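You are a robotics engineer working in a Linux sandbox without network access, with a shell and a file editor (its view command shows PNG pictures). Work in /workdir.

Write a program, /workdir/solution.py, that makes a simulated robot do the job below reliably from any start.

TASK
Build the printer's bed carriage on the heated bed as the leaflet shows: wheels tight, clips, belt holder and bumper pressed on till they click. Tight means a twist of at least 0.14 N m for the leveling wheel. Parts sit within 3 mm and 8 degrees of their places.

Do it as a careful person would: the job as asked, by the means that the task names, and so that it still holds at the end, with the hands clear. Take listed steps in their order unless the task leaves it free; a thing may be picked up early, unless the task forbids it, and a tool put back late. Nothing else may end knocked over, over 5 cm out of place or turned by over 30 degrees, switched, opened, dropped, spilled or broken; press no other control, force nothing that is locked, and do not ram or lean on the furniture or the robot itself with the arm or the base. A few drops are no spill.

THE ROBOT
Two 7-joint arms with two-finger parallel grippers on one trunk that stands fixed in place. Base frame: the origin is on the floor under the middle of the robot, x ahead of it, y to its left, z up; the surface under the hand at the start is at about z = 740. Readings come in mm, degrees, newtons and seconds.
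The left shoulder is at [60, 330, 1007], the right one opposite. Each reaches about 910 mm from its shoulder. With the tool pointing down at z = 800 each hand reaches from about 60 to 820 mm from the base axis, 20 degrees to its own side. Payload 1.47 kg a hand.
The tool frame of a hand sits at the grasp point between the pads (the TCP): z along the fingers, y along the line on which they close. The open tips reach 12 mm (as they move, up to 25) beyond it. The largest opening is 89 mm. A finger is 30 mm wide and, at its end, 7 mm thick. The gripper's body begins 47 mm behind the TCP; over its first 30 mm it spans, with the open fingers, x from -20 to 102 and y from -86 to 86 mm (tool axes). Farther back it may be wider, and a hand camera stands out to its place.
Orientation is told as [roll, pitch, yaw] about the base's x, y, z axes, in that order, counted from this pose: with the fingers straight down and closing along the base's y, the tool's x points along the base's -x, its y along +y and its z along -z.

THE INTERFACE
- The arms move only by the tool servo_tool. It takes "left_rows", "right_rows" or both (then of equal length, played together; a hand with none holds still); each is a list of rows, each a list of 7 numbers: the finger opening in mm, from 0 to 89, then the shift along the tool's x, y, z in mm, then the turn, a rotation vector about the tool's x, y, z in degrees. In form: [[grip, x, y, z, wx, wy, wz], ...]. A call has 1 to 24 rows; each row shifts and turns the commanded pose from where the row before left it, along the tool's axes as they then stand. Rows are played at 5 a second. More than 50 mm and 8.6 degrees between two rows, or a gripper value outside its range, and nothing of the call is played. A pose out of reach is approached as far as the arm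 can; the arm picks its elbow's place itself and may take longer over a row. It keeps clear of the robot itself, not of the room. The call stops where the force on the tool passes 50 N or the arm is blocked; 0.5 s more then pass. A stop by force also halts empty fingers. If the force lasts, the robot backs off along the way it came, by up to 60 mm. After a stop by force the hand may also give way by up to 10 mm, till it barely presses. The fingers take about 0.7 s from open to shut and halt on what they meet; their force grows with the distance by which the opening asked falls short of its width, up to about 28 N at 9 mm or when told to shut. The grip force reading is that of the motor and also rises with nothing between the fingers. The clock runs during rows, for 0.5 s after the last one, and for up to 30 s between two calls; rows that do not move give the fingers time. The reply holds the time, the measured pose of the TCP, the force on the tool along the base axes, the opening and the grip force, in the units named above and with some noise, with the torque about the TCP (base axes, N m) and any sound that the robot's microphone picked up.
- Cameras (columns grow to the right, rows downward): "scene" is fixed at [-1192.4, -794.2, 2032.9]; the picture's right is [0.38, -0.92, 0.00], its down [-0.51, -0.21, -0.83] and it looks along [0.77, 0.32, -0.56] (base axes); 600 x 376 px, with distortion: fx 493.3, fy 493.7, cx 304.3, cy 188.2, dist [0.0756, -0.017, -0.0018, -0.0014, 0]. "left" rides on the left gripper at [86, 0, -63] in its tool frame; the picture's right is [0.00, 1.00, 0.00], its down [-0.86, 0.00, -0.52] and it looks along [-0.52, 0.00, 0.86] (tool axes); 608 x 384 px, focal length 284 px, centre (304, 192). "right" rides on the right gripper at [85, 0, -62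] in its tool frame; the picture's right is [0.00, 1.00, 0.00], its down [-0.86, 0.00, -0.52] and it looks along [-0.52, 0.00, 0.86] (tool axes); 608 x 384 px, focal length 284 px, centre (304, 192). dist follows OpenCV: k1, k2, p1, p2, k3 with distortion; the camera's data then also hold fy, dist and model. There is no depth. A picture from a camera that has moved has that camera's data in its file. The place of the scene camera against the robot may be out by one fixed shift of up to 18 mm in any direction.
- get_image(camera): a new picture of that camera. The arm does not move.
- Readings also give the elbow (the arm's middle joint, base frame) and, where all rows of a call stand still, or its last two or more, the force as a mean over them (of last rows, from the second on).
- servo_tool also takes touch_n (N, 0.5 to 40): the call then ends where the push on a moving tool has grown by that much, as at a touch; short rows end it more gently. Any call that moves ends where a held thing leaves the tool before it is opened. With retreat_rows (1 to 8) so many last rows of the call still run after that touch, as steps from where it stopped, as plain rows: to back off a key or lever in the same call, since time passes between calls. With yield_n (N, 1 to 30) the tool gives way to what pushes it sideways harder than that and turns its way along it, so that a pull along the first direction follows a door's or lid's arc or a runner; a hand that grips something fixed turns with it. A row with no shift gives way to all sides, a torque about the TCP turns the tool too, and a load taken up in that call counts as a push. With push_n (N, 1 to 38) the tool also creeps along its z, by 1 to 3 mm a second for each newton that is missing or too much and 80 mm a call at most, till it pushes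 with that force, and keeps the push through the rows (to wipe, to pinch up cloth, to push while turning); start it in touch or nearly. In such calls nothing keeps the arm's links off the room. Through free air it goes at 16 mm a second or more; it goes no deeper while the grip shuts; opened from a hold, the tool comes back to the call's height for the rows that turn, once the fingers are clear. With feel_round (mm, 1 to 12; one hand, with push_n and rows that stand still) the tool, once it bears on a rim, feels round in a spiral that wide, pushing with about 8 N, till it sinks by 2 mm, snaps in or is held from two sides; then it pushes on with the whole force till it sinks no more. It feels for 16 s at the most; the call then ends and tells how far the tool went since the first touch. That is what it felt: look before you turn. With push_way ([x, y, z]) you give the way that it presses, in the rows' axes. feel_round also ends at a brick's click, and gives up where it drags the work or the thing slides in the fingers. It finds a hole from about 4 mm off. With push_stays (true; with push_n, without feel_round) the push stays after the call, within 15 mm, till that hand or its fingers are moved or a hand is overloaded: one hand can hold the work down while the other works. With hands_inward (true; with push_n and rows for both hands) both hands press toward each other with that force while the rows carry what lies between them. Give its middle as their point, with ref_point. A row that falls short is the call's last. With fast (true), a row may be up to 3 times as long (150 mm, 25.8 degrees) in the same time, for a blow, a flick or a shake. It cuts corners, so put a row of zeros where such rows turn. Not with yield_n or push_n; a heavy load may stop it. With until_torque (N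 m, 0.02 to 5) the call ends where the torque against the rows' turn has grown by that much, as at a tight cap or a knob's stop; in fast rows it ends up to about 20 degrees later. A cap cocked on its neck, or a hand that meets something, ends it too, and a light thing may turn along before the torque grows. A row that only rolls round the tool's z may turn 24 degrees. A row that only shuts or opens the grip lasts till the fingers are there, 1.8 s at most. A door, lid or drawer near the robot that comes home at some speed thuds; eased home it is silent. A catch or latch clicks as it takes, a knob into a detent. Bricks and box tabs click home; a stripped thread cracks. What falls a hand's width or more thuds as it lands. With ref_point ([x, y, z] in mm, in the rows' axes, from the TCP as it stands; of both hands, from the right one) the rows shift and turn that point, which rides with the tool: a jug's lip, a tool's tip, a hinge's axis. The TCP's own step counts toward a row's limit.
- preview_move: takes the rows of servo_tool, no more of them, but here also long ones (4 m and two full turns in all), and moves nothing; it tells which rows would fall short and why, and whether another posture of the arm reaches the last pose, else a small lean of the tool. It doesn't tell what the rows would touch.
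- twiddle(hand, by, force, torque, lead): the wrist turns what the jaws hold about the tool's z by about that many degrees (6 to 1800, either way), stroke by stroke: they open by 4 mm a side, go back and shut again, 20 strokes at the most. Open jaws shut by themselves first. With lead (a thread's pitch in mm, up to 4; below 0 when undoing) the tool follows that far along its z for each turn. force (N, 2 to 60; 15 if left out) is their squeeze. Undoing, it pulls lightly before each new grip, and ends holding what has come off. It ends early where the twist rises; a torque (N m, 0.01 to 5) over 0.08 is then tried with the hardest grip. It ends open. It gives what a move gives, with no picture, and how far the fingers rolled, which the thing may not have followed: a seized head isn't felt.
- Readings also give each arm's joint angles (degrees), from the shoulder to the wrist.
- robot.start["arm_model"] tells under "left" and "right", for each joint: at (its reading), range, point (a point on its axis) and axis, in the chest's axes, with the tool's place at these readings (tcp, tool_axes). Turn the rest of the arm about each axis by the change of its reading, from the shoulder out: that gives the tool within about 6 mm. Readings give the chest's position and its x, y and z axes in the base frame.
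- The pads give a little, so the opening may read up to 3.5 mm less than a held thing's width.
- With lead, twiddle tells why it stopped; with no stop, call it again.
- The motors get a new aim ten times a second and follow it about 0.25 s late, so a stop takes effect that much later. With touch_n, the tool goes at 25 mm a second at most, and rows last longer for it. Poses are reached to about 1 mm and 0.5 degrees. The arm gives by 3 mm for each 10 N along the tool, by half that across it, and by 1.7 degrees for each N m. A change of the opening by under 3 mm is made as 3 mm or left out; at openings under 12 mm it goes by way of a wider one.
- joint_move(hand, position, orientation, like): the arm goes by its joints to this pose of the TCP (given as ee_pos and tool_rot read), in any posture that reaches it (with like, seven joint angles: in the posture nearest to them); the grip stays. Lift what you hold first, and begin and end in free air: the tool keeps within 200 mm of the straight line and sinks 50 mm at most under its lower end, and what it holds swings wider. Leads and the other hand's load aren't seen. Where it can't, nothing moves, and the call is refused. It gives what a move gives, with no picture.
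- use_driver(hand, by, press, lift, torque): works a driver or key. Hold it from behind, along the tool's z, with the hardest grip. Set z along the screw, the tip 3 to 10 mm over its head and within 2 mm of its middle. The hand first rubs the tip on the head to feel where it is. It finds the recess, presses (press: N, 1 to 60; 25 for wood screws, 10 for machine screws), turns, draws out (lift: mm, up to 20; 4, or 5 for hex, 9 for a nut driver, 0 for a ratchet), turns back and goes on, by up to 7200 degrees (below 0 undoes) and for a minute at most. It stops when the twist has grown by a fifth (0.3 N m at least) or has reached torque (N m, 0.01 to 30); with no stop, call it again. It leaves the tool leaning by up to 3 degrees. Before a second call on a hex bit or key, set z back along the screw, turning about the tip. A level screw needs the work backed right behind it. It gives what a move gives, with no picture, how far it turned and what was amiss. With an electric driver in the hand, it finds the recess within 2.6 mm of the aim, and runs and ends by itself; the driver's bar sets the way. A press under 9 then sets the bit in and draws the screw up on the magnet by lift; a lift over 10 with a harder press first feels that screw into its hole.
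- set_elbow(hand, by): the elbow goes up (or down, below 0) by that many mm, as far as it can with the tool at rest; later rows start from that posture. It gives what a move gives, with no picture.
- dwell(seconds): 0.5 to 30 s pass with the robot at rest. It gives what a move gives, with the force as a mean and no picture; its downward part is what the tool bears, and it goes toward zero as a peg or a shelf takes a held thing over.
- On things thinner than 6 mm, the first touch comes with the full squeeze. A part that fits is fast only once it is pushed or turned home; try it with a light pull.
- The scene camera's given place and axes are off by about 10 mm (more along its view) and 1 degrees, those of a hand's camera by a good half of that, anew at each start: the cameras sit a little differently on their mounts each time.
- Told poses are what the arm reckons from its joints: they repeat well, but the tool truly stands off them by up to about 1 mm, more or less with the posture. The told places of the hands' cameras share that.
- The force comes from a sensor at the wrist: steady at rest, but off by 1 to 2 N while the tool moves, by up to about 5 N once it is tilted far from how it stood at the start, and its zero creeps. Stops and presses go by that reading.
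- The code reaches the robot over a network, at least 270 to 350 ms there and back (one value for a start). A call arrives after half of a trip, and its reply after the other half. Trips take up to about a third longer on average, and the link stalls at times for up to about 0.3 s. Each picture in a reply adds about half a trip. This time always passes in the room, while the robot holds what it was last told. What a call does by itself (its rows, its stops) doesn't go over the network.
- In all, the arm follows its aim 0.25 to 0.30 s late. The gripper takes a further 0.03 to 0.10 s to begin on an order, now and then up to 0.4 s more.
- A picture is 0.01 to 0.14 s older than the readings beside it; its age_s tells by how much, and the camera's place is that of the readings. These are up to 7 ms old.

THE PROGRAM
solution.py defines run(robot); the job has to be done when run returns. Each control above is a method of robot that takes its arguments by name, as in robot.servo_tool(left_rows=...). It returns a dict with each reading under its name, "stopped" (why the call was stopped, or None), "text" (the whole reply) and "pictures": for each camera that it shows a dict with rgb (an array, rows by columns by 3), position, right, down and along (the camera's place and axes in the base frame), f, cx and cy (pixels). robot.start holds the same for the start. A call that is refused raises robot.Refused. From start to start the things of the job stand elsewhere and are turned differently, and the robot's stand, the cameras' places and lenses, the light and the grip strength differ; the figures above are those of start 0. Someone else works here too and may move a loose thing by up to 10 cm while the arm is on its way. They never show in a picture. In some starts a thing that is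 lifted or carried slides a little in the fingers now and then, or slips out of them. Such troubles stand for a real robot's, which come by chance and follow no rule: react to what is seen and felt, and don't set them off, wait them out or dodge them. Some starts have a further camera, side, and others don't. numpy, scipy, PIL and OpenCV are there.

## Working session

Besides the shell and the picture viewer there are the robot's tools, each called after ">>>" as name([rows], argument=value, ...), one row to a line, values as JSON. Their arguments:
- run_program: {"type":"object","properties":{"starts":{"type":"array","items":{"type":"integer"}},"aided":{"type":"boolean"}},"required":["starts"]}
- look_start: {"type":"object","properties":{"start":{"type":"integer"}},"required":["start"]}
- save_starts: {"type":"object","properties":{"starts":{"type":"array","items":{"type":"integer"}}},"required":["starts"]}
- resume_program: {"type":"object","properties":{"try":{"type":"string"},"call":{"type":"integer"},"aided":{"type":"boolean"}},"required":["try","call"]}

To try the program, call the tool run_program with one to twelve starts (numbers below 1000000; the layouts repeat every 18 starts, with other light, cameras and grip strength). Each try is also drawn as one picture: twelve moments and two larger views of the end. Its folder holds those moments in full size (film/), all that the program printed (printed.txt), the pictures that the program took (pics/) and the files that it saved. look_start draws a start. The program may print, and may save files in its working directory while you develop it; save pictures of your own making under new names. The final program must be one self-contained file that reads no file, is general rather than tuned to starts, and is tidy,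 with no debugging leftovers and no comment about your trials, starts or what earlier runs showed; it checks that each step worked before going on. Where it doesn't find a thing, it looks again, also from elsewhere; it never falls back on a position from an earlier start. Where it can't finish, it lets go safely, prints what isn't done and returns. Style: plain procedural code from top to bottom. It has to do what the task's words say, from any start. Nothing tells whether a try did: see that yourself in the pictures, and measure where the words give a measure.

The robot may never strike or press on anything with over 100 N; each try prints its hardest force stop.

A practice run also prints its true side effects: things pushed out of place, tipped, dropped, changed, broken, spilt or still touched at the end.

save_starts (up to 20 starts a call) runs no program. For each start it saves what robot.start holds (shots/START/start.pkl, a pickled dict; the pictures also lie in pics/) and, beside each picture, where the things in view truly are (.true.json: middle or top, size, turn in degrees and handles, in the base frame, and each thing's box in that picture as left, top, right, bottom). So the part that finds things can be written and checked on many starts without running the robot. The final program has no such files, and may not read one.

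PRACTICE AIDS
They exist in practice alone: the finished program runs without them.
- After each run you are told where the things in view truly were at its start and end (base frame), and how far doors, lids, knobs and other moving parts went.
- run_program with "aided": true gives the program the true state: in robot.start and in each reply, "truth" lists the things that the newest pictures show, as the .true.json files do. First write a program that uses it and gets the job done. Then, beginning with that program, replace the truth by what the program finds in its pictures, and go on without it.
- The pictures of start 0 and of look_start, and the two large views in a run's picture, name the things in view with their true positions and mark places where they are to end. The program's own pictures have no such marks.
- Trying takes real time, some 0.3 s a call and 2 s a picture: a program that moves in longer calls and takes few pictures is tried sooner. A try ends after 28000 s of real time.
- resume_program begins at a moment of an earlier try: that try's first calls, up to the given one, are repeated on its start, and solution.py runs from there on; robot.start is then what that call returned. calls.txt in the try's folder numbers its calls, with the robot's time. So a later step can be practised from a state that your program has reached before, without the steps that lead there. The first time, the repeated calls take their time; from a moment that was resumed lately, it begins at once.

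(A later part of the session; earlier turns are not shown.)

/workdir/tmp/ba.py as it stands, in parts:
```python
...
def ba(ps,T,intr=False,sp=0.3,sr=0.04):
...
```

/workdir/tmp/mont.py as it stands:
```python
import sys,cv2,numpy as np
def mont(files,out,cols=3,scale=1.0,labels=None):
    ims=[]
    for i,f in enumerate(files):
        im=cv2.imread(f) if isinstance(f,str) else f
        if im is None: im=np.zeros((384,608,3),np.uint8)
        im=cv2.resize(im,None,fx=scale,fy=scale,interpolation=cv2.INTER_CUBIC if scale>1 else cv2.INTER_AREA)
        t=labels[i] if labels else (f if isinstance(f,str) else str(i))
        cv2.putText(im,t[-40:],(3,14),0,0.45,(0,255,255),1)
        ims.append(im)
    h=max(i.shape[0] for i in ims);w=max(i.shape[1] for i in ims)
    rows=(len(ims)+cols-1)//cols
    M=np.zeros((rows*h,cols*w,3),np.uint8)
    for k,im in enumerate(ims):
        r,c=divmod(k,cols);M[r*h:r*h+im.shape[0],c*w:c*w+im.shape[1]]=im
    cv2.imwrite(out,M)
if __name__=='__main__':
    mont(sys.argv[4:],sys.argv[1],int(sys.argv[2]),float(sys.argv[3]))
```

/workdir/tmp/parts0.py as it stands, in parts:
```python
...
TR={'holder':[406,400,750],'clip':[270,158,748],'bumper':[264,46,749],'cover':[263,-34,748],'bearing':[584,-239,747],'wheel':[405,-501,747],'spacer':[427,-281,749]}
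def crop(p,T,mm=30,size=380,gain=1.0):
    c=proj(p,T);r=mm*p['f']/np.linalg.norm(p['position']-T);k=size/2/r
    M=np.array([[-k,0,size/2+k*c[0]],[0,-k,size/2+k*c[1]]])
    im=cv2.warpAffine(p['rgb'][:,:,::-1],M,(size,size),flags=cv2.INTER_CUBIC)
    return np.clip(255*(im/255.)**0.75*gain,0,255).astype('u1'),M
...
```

View /workdir/tmp/a.png

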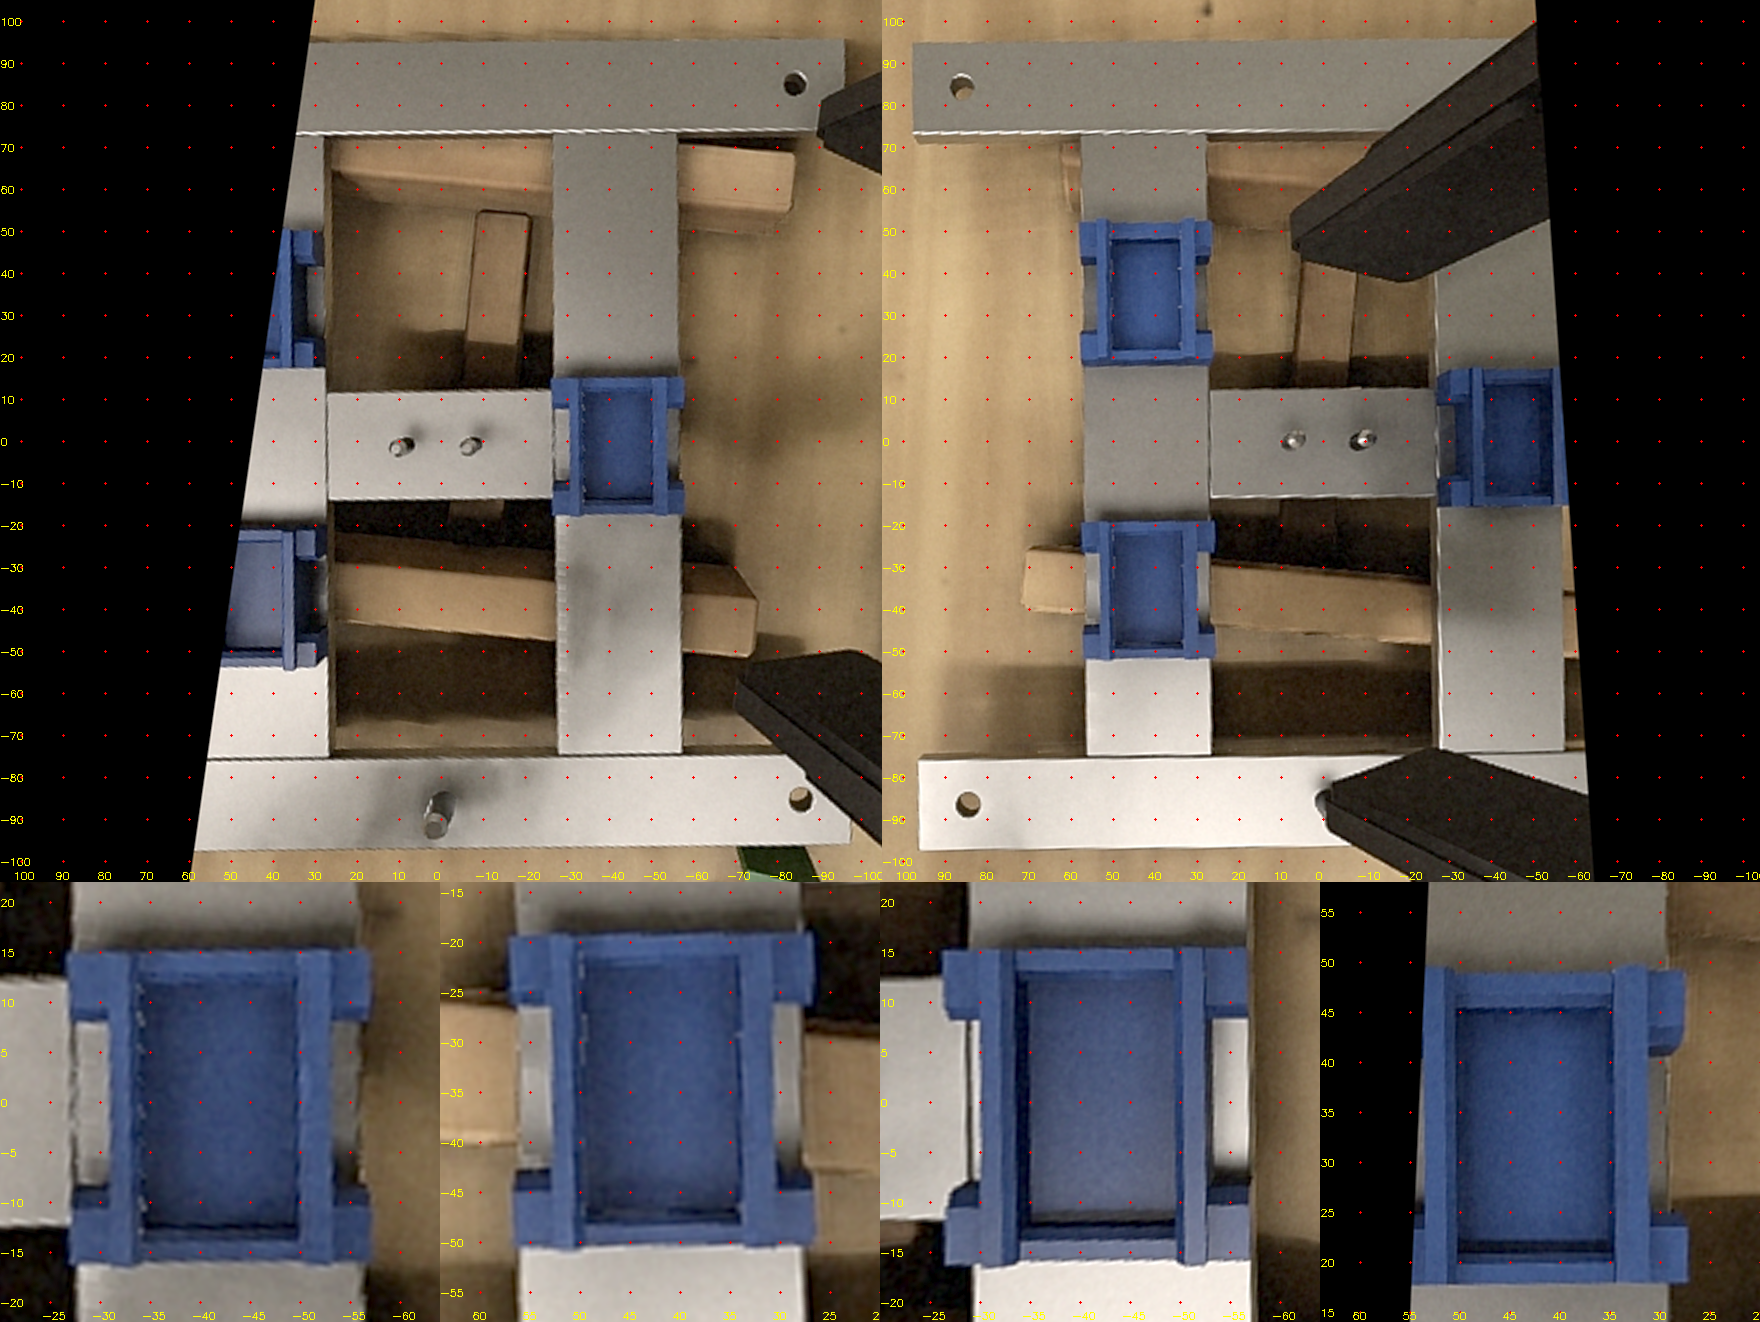

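```bash
cd /workdir
mkdir -p src; cat > src/a_geom.py <<'E'
"""Build the printer's bed carriage as the leaflet shows.

Lengths are in mm and angles in degrees. A pose is a 4 x 4 matrix. Every thing
has a model of convex bodies, which is fitted to the edges in the pictures of
the hand cameras.
"""
import itertools

import cv2
import numpy as np
from scipy.spatial import ConvexHull
from scipy.spatial.transform import Rotation

HANDS = ("left", "right")
TABLE = 740.0
UP = np.array([0.0, 0.0, 1.0])


# ---------------------------------------------------------------- poses

def pose(shift=(0, 0, 0), turn=(0, 0, 0)):
    matrix = np.eye(4)
    matrix[:3, :3] = Rotation.from_rotvec(np.radians(turn)).as_matrix()
    matrix[:3, 3] = shift
    return matrix


def level(x, y, z, yaw=0.0):
    return pose((x, y, z), (0, 0, yaw))


def shifted(matrix, shift):
    return pose(shift) @ matrix


def raised(matrix, height):
    return shifted(matrix, (0, 0, height))


def inverse(matrix):
    return np.linalg.inv(matrix)


def carry(matrix, points):
    return np.asarray(points, float) @ matrix[:3, :3].T + matrix[:3, 3]


def turn_of(matrix):
    return Rotation.from_matrix(matrix[:3, :3]).as_rotvec(degrees=True)


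def bearing_of(vector):
    return float(np.degrees(np.arctan2(vector[1], vector[0])))


def heading(angle):
    return np.array([np.cos(np.radians(angle)), np.sin(np.radians(angle)), 0.0])


def wrap(angle, period=360.0):
    return (angle + period / 2) % period - period / 2


def length(vector):
    return float(np.linalg.norm(vector))


def flat_gap(one, other):
    return length(one[:2, 3] - other[:2, 3])


def nudged(matrix, change, axes):
    """The pose shifted, and turned about its own origin, along the given axes."""
    result = pose(turn=axes @ change[3:]) @ matrix
    result[:3, 3] = matrix[:3, 3] + axes @ change[:3]
    return result


E
cat > src/b_model.py <<'E'
# ---------------------------------------------------------------- models

def body(points):
    """A convex body: corners, face planes, and edges with their two face normals."""
    points = np.asarray(points, float)
    hull = ConvexHull(points)
    normals = hull.equations[:, :3]
    edges = []
    for face, corners in enumerate(hull.simplices):
        for k, other in enumerate(hull.neighbors[face]):
            if other > face and normals[face] @ normals[other] < 0.9999:
                edges.append([*points[np.delete(corners, k)], normals[face], normals[other]])
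    return {"points": points[hull.vertices], "edges": np.array(edges),
            "planes": np.unique(hull.equations.round(5), axis=0)}


def box(xs, ys, zs):
    return body(list(itertools.product(xs, ys, zs)))


def circle(x, y, z, radius, sides=24):
    return np.array([(x, y, z) + radius * heading(360 * k / sides) for k in range(sides)])


def lathe(x, y, profile, place=np.eye(4), sides=24):
    rings = [circle(x, y, z, radius, sides) for z, radius in profile]
    return body(carry(place, np.vstack(rings)))


def line_mark(corners, normal=UP):
    """A closed line on a face, such as the rim of a hole."""
    corners = np.asarray(corners, float)
    ends = np.roll(corners, 1, axis=0)
    return np.array([[a, b, normal, normal] for a, b in zip(corners, ends)])


def square_mark(x0, x1, y0, y1, z):
    return line_mark([(x0, y0, z), (x1, y0, z), (x1, y1, z), (x0, y1, z)])


def model(bodies, marks=(), step=1.2):
    """Bodies and marks, with sample points along all their edges."""
    rows = []
    for a, b, one, other in np.vstack([each["edges"] for each in bodies] + list(marks)):
        span = length(b - a)
        count = max(1, round(span / step))
        sharp = one @ other < 0.8 or one @ other > 0.9999
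        for k in range(count):
            rows.append([*(a + (b - a) * (k + 0.5) / count), *((b - a) / span), *one, *other, sharp])
    rows = np.array(rows)
    return {"bodies": bodies, "points": np.vstack([each["points"] for each in bodies]),
            "at": rows[:, :3], "way": rows[:, 3:6], "one": rows[:, 6:9], "other": rows[:, 9:12],
            "sharp": rows[:, 12] > 0}


E
cat > src/d_fit.py <<'E'
# ---------------------------------------------------------------- fitting models to pictures

def project(picture, points):
    """Columns and rows of points that are given in the base frame."""
    local = carry(inverse(picture["camera"]), points)
    return picture["centre"] + picture["f"] * local[..., :2] / np.maximum(local[..., 2:], 1.0)


def onto_height(picture, pixels, z):
    """Where the rays through these pixels meet the level plane at z."""
    slopes = (np.asarray(pixels, float) - picture["centre"]) / picture["f"]
    rays = np.concatenate([slopes, np.ones_like(slopes[..., :1])], -1) @ picture["camera"][:3, :3].T
    eye = picture["camera"][:3, 3]
    return eye + rays * (z - eye[2]) / np.minimum(rays[..., 2:], -0.05)


def hidden(points, eye, bodies, margin):
    """Which points lie behind, or inside, bodies that are grown by the margin."""
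    result = np.zeros(len(points), bool)
    for each in bodies:
        planes = each["planes"]
        outside = points @ planes[:, :3].T + planes[:, 3] - margin
        rate = (eye - points) @ planes[:, :3].T
        crossing = -outside / np.where(np.abs(rate) < 1e-9, 1e-9, rate)
        enter = np.where(rate <= -1e-9, crossing, 0).max(1)
        leave = np.where(rate > -1e-9, crossing, 1).min(1)
        result |= enter < leave
    return result


def visible_edges(picture, shape, place):
    """Edge points of a model that the picture shows, and the edges' normals in it."""
    eye = picture["camera"][:3, 3]
    local_eye = carry(inverse(place), eye)
    sight = local_eye - shape["at"]
    one, other = (sight * shape["one"]).sum(1) > 0, (sight * shape["other"]).sum(1) > 0
    chosen = np.flatnonzero((one != other) | (shape["sharp"] & one & other))
    pixels = project(picture, carry(place, shape["at"][chosen]))
    limits = np.array(picture["rgb"].shape[1::-1]) - 5
    chosen = chosen[((pixels > 4) & (pixels < limits)).all(1)]
    chosen = chosen[~hidden(shape["at"][chosen], local_eye, shape["bodies"], -0.1)]
    for bodies, where in picture["blockers"]:
        back = inverse(where)
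        chosen = chosen[~hidden(carry(back @ place, shape["at"][chosen]), carry(back, eye), bodies, 0.8)]
    points = shape["at"][chosen]
    along = (project(picture, carry(place, points + 0.1 * shape["way"][chosen]))
             - project(picture, carry(place, points)))
    along /= np.linalg.norm(along, axis=1, keepdims=True) + 1e-12
    return points, along[:, ::-1] * [1, -1]


def edge_profiles(picture, pixels, normals, reach):
    """The colour gradient along each normal, every half pixel out to the reach."""
    steps = np.arange(-2 * reach - 1, 2 * reach + 2) / 2
    total = 0
    for aside in (-1, 0, 1):
        start = pixels + aside * normals[:, ::-1] * [1, -1]
        grid = (start[:, None] + steps[None, :, None] * normals[:, None]).astype(np.float32)
        total = total + cv2.remap(picture["smooth"], grid, None, cv2.INTER_CUBIC,
                                  borderMode=cv2.BORDER_REPLICATE)
    return np.linalg.norm(total[:, 2:] - total[:, :-2], axis=2) / 3


def nearest_edges(profiles, width):
    """Offset in pixels and strength of the likeliest edge in each profile."""
    offsets = (np.arange(profiles.shape[1]) - profiles.shape[1] // 2) / 2
    peaks = np.zeros_like(profiles)
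    inner = profiles[:, 1:-1]
    peaks[:, 1:-1] = inner * (inner >= profiles[:, :-2]) * (inner > profiles[:, 2:])
    strength = peaks ** 2 / (peaks ** 2 + 10.0 ** 2)
    best = (strength * np.exp(-0.5 * (offsets / width) ** 2)).argmax(1).clip(1, len(offsets) - 2)
    rows = np.arange(len(profiles))
    low, middle, high = (profiles[rows, best + k] for k in (-1, 0, 1))
    fine = (0.5 * (low - high) / np.minimum(low - 2 * middle + high, -1e-6)).clip(-0.5, 0.5)
    return offsets[best] + fine / 2, strength[rows, best]


def edge_rates(picture, points, normals, place, axes):
    """Pixels along the normals for each mm of shift and each degree of turn."""
    world = carry(place, points)
    pixels = project(picture, world)
    moves = [np.broadcast_to(axis, world.shape) for axis in axes.T]
    moves += [np.radians(np.cross(axis, world - place[:3, 3])) for axis in axes.T]
    rates = [((project(picture, world + 0.01 * move) - pixels) * normals).sum(1) * 100 for move in moves]
    return pixels, np.stack(rates, 1)


def search(picture, shape, place, spread, axes):
    """Of all poses within the spread, the one whose edges the picture bears out best."""
    points, normals = visible_edges(picture, shape, place)
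    if len(points) < 12:
        return place
    thin = slice(None, None, 1 + len(points) // 500)
    points, normals = points[thin], normals[thin]
    pixels, rates = edge_rates(picture, points, normals, place, axes)
    _, sizes, ways = np.linalg.svd(rates * spread / np.sqrt(len(points)), full_matrices=False)
    pitch = 0.7
    while np.prod(2 * np.floor(2.2 * sizes / pitch) + 1) > 12000:
        pitch *= 1.15
    counts = np.floor(2.2 * sizes / pitch)
    grid = np.array(list(itertools.product(*[np.arange(-n, n + 1) * pitch / max(size, 1e-9)
                                             for n, size in zip(counts, sizes)])))
    changes = grid @ ways * spread
    moves = (changes @ rates.T).astype(np.float32)
    reach = int(min(np.abs(moves).max(), 70)) + 2
    profiles = edge_profiles(picture, pixels, normals, reach)
    profiles = cv2.dilate(profiles, np.ones((1, 2 * int(pitch) + 1)))
    profiles = profiles / (profiles + 15.0)
    columns = (2 * (moves + reach) + 0.5).astype(np.int32).clip(0, 4 * reach)
    scores = profiles[np.arange(len(points)), columns].mean(1) - 0.004 * (grid ** 2).sum(1)
    return nudged(place, changes[scores.argmax()], axes)


def edge_terms(picture, shape, place, axes, width):
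    """Offsets to the edges in the picture, their weights, and their rates of change."""
    points, normals = visible_edges(picture, shape, place)
    if len(points) < 6:
        return np.zeros(0), np.zeros(0), np.zeros((0, 6))
    pixels, rates = edge_rates(picture, points, normals, place, axes)
    offsets, strength = nearest_edges(edge_profiles(picture, pixels, normals, int(2 * width) + 2), width)
    return offsets, strength / (1 + (offsets / (0.6 * width)) ** 2) ** 2, rates


def fit(pictures, shape, guess, spread, axes=np.eye(3), start=None):
    """The pose near the guess that fits the pictures, and the share of edges found.

    The spread tells how far the guess may be off: three shifts and three turns.
    """
    spread = np.maximum(np.array(spread, float), 1e-3)
    place = search(pictures[-1], shape, guess, spread, axes) if start is None else start
    share = 0.0
    for width in (2.5, 2.0, 1.5, 1.2, 1.0, 1.0):
        terms = [edge_terms(picture, shape, place, axes, width) for picture in pictures]
        offsets, weights, rates = (np.concatenate(column) for column in zip(*terms))
        if len(offsets) < 12:
            return place, 0.0
        so_far = np.concatenate([(place[:3, 3] - guess[:3, 3]) @ axes, turn_of(place @ inverse(guess)) @ axes])
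        normal = rates.T @ (rates * weights[:, None]) + np.diag(spread ** -2)
        place = nudged(place, np.linalg.solve(normal, rates.T @ (weights * offsets) - so_far / spread ** 2), axes)
        share = float((weights > 0.15).mean())
    return place, share


E
cat > src/c_shapes.py <<'E'
SIDES = (-1, 1)
CORNERS = [(85, 85), (85, -85), (-85, -85), (-85, 85)]
SEATS = [(35, 42), (0, -42), (-35, 42)]
BED_TOP = 749.0
SCREW_HEIGHT = 28.0
ON_ITS_SIDE = pose((0, 0, 7.5), (0, 90, 0))


def both_sides(xs, ys, zs):
    return [box(xs, side * np.array(ys), zs) for side in SIDES]


def spacer_model(height):
    return model([lathe(0, 0, [(0, 8), (height, 8)])],
                 [line_mark(circle(0, 0, height, 2.4, 12)), line_mark(circle(0, 0, 0, 2.4, 12), -UP)])


def lobed_ring(z, radius, depth):
    return [(radius + depth * np.cos(np.radians(10 * angle))) * heading(angle) + z * UP
            for angle in np.arange(0, 360, 6)]


def seat_bodies(x, y):
    bodies = [box((x - 15.7, x + 15.7), (y - 11.3, y + 11.3), (4, 9.5))]
    for along, across in itertools.product(SIDES, SIDES):
        bodies.append(box((x + along * 8.6, x + along * 15.7), (y + across * 11, y + across * 15), (4, 9.5)))
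    return bodies


SHAPES = {
    "cover": model([box((-9, 9), (-20, 8.5), (0, 3)), box((1, 21), (-45, -20), (0, 16))],
                   [line_mark(circle(0, 0, 3, 2.5, 12))], 1.5),
    "short spacer": spacer_model(15),
    "tall spacer": spacer_model(18),
    "wheel": model([lathe(0, 0, [(0, 18.8), (14, 18.8)], sides=40)],
                   [line_mark(circle(0, 0, 14, 2.0, 12))], 1.5),
    "bearing": model([lathe(0, 0, [(-12, 7.5), (12, 7.5)], ON_ITS_SIDE)],
                     [line_mark(carry(ON_ITS_SIDE, circle(0, 0, 12 * end, 5.8, 16)), end * heading(0))
                      for end in SIDES]),
    "clip": model([box((-8, 8), (-15, 15), (18.5, 22))] + both_sides((-8, 8), (12, 15), (0, 18.5))),
    "bumper": model([lathe(0, 0, [(0, 8), (16, 8), (18, 6)])]),
    "holder": model([box((-9, 9), (-15, 15), (0, 10))] + both_sides((-9, 9), (1.3, 11), (10, 20))),
}
PLATE = model(
    [box(side * np.array([74, 96]), (-97, 97), (0, 4)) for side in SIDES]
    + both_sides((-74, 74), (27, 57), (0, 4)) + [box((-12.5, 12.5), (-27, 27), (0, 4))]
    + [each for seat in SEATS for each in seat_bodies(*seat)]
    + [lathe(0, 8 * side, [(4, 2), (9, 2)], sides=12) for side in SIDES]
    + [lathe(-85, 0, [(4, 2.5), (11.5, 2.5)], sides=12)],
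    [line_mark(circle(x, y, 4, 2.75, 12)) for x, y in CORNERS], 2.0)
BED = model(
    [box((-121, 121), (-121, 121), (-9, -4)), box((-110, 110), (-110, 110), (-4, 0)),
     box((90, 102), (43.5, 61.5), (0, 7))]
    + [box(side * np.array([110.5, 122.5]), end * np.array([57, 101]), (-4, 3)) for side in SIDES for end in SIDES]
    + [box(end * np.array([57, 101]), side * np.array([110.5, 122.5]), (-4, 3)) for side in SIDES for end in SIDES]
    + [lathe(x, y, [(0, 2), (SCREW_HEIGHT, 2)], sides=12) for x, y in CORNERS], (), 3.0)


E
cat > tmp/dev.py <<'E'
import glob,sys,pickle
exec(''.join(open(f).read() for f in sorted(glob.glob('/workdir/src/[a-y]_*.py'))))
from mont import mont
np.set_printoptions(precision=2,suppress=True,linewidth=170)
def conv(p):
    C=np.eye(4);C[:3,:3]=np.stack([p['right'],p['down'],p['along']],1);C[:3,3]=p['position']
    q=dict(p);q.update(camera=C,centre=np.array([303.5,191.5]),blockers=[],smooth=cv2.GaussianBlur(p['rgb'].astype(np.float32),(0,0),0.6))
    if 'tcp' in p:
        T=np.eye(4);T[:3,:3]=p['R'];T[:3,3]=p['tcp'];q['tool']=T
        w=p['w']/2;q['blockers']=[([box((-17,17),(s*(w-1),s*(w+14)),(-60,15 if w>40 else 26)) for s in (-1,1)],T)]
    return q
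def overlay(p,shape,P,size=380,pad=6,c=None,r=None,dots=True):
    uv=project(p,carry(P,shape['points']));
    if c is None: c=(uv.min(0)+uv.max(0))/2;r=(uv.max(0)-uv.min(0)).max()/2+pad
    k=size/2/r;M=np.array([[-k,0,size/2+k*c[0]],[0,-k,size/2+k*c[1]]])
    im=cv2.warpAffine(p['rgb'][:,:,::-1],M,(size,size),flags=cv2.INTER_CUBIC);im=np.clip(255*(im/255.)**0.75,0,255).astype('u1')
    pts,n=visible_edges(p,shape,P)
    if dots:
      for u in project(p,carry(P,pts)):
        q=M@[*u,1];cv2.circle(im,(int(q[0]*8),int(q[1]*8)),7,(255,255,0),-1,cv2.LINE_AA,3)
    return im
def report(pics,shape,P,minn=8):
    # least-squares offset of every flat face / radius from the edge residuals
    import collections
    rows=[];keys={}
    for p,PP in zip(pics,P if isinstance(P,list) else [P]*len(pics)):
        pts,nr=visible_edges(p,shape,PP)
        if len(pts)<5: continue
        px,rates=edge_rates(p,pts,nr,PP,PP[:3,:3]);off,st=nearest_edges(edge_profiles(p,px,nr,5),1.6)
        from scipy.spatial import cKDTree
        idx=cKDTree(shape['at']).query(pts)[1]
        for j,i in enumerate(idx):
            e={}
            for n in {tuple(shape['one'][i].round(3)),tuple(shape['other'][i].round(3))}:
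                n=np.array(n);a=np.abs(n).argmax()
                k=('xyz'[a],round(pts[j][a],1)) if abs(n[a])>0.999 else ('r',)
                n=np.abs(n) if abs(n[a])>0.999 else n
                e[keys.setdefault(k,len(keys))]=rates[j,:3]@n
            rows.append((e,off[j],st[j]))
    A=np.zeros((len(rows),len(keys)))
    for i,(e,_,_) in enumerate(rows):
        for k,v in e.items(): A[i,k]=v
    b=np.array([r[1] for r in rows]);w0=np.array([r[2] for r in rows]);x=np.zeros(len(keys))
    for it in range(10):
        w=w0/(1+((b-A@x)/0.7)**2);x=np.linalg.solve(A.T@(A*w[:,None])+3*np.eye(len(x)),A.T@(w*b))
    print('   ',' '.join('%s%s:%+.2f'%(k[0],k[1] if len(k)>1 else '',x[i]) for k,i in sorted(keys.items()) if (w*(A[:,i]!=0)).sum()>minn))
E
cd tmp; cat > t1.py <<'E'
from parts0 import L,TR
from dev import *
G={'holder':('holder',level(406,400,740,7)),'clip':('clip',level(270,158,748,-13+90)@pose(turn=(0,-90,0))@pose((0,0,-11))),'bumper':('bumper',level(264,46,740)),
'cover':('cover',level(263,-34,740,-152+90)@pose((-6,18,0))),'bearing':('bearing',level(584,-239,740,-45)),'wheel':('wheel',level(405,-501,740)),'spacer':('tall spacer',level(427,-281,740))}
ims=[]
for tag,(n,P) in G.items():
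    ps=[conv(p) for p in L if p['tag']==tag]
    Q,s=fit(ps,SHAPES[n],P,(2,2,1,0,0,0 if tag in('bumper','wheel','spacer') else 4));print(tag,Q[:3,3],s);
    Qs=[fit([p],SHAPES[n],Q,(.3,.3,.3,0,0,0),start=Q)[0] for p in ps]
    report(ps,SHAPES[n],Qs)
    ims+=[overlay(ps[i],SHAPES[n],Qs[i]) for i in (0,-1)]
mont(ims,'a.png',5,1)
ps=[conv(p) for p in L if p['tag']=='plate']
Q,s=fit(ps,PLATE,level(394,246,764,3),(1,1,1,0,0,1));print(Q[:3,3],s);report(ps,PLATE,[fit([p],PLATE,Q,(.3,.3,.3,0,0,0),start=Q)[0] for p in ps],20)
E
python3 t1.py
```

```text
holder [405.56 400.2  740.7 ] 0.5899725274725275
    x-9.0:+0.09 x9.0:-0.18 y-15.0:+0.05 y-11.0:+0.21 y-1.3:-0.06 y1.3:+0.07 y11.0:-0.17 y15.0:+0.01 z0.0:-0.33 z10.0:+0.21 z20.0:+0.11
clip [272.18 168.31 747.91] 0.48199672667757776
    x-8.0:+0.39 x8.0:+0.11 y-15.0:+0.42 y-12.0:+0.78 y12.0:-0.11 y15.0:+0.06 z0.0:+0.36 z18.5:-0.08 z22.0:-0.03
bumper [262.95  46.03 740.49] 0.8303571428571429
    r:+0.02 z0.0:+0.45 z18.0:+0.02
cover [275.15 -20.44 740.12] 0.5897226753670473
    x-9.0:+0.08 x1.0:+0.08 x9.0:-0.15 x21.0:-0.24 y-45.0:-0.08 y-20.0:+0.32 y8.5:+0.06 z0.0:+0.25 z3.0:+0.02 z16.0:-0.16
bearing [ 582.73 -237.28  740.38] 0.560077519379845
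    r:-0.10 x-12.0:+0.22 x12.0:-0.08
wheel [ 403.8  -498.83  739.93] 0.47044334975369456
    r:+0.05 z0.0:+0.21 z14.0:-0.07
spacer [ 425.7  -279.02  740.21] 0.7125748502994012
    r:-0.04 z0.0:+0.68 z18.0:+0.00
[393.55 246.2  764.38] 0.5152649379932356
    r:-0.00 x-96.0:+0.01 x-74.0:-0.12 x-50.7:+0.73 x-43.6:-0.30 x-26.4:+0.67 x-19.3:+0.68 x-15.7:+0.12 x-12.5:-0.10 x-8.6:+0.05 x8.6:-0.10 x12.5:+0.08 x15.7:-0.18 x19.3:-0.73 x26.4:-0.36 x43.6:-0.35 x50.7:-0.82 x74.0:+0.05 x96.0:-0.11 y-97.0:+0.05 y-57.0:+0.07 y-53.3:+0.20 y-53.0:+0.07 y-31.0:-0.12 y-30.7:-0.40 y-27.0:-0.08 y27.0:+0.14 y30.7:+0.45 y31.0:+0.14 y53.0:-0.04 y53.3:-0.18 y57.0:+0.01 y97.0:+0.14 z0.0:+0.39 z4.0:-0.09 z9.0:+0.56 z9.5:+0.31 z11.5:+0.27
```

View /workdir/tmp/a.png

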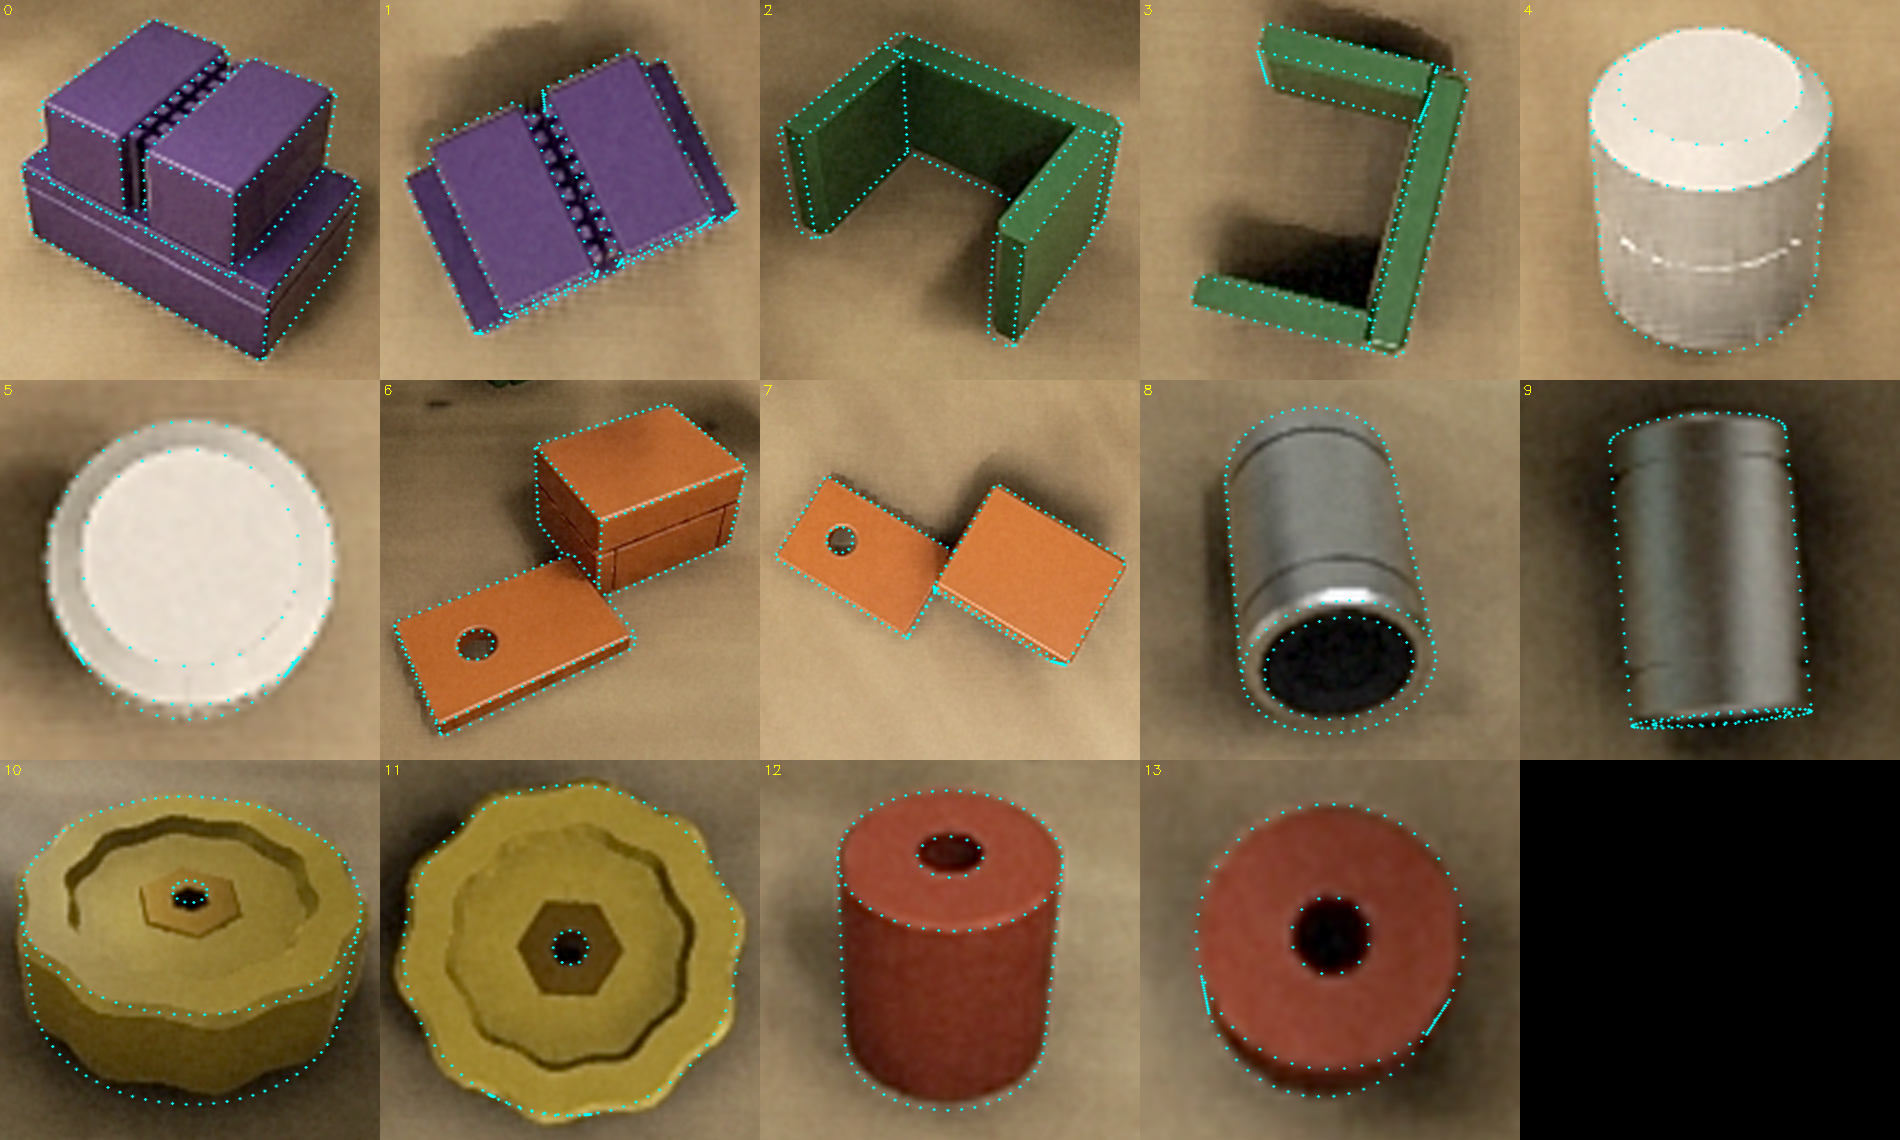

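```bash
cd /workdir; ls; ls src tmp runs
```

```text
pics
runs
shots
solution.py
src
start0
tmp
runs:
002_start1
003_start0
004_start0
005_start0
006_start2
007_start0
007_start2
007_start5
008_start0

src:
a_geom.py
b_model.py
c_shapes.py
d_fit.py

tmp:
a.png
b.png
ba.pkl
ba.py
base.py
c.png
dev.py
geo.py
mont.py
parts0.py
t1.py
tab.py
```

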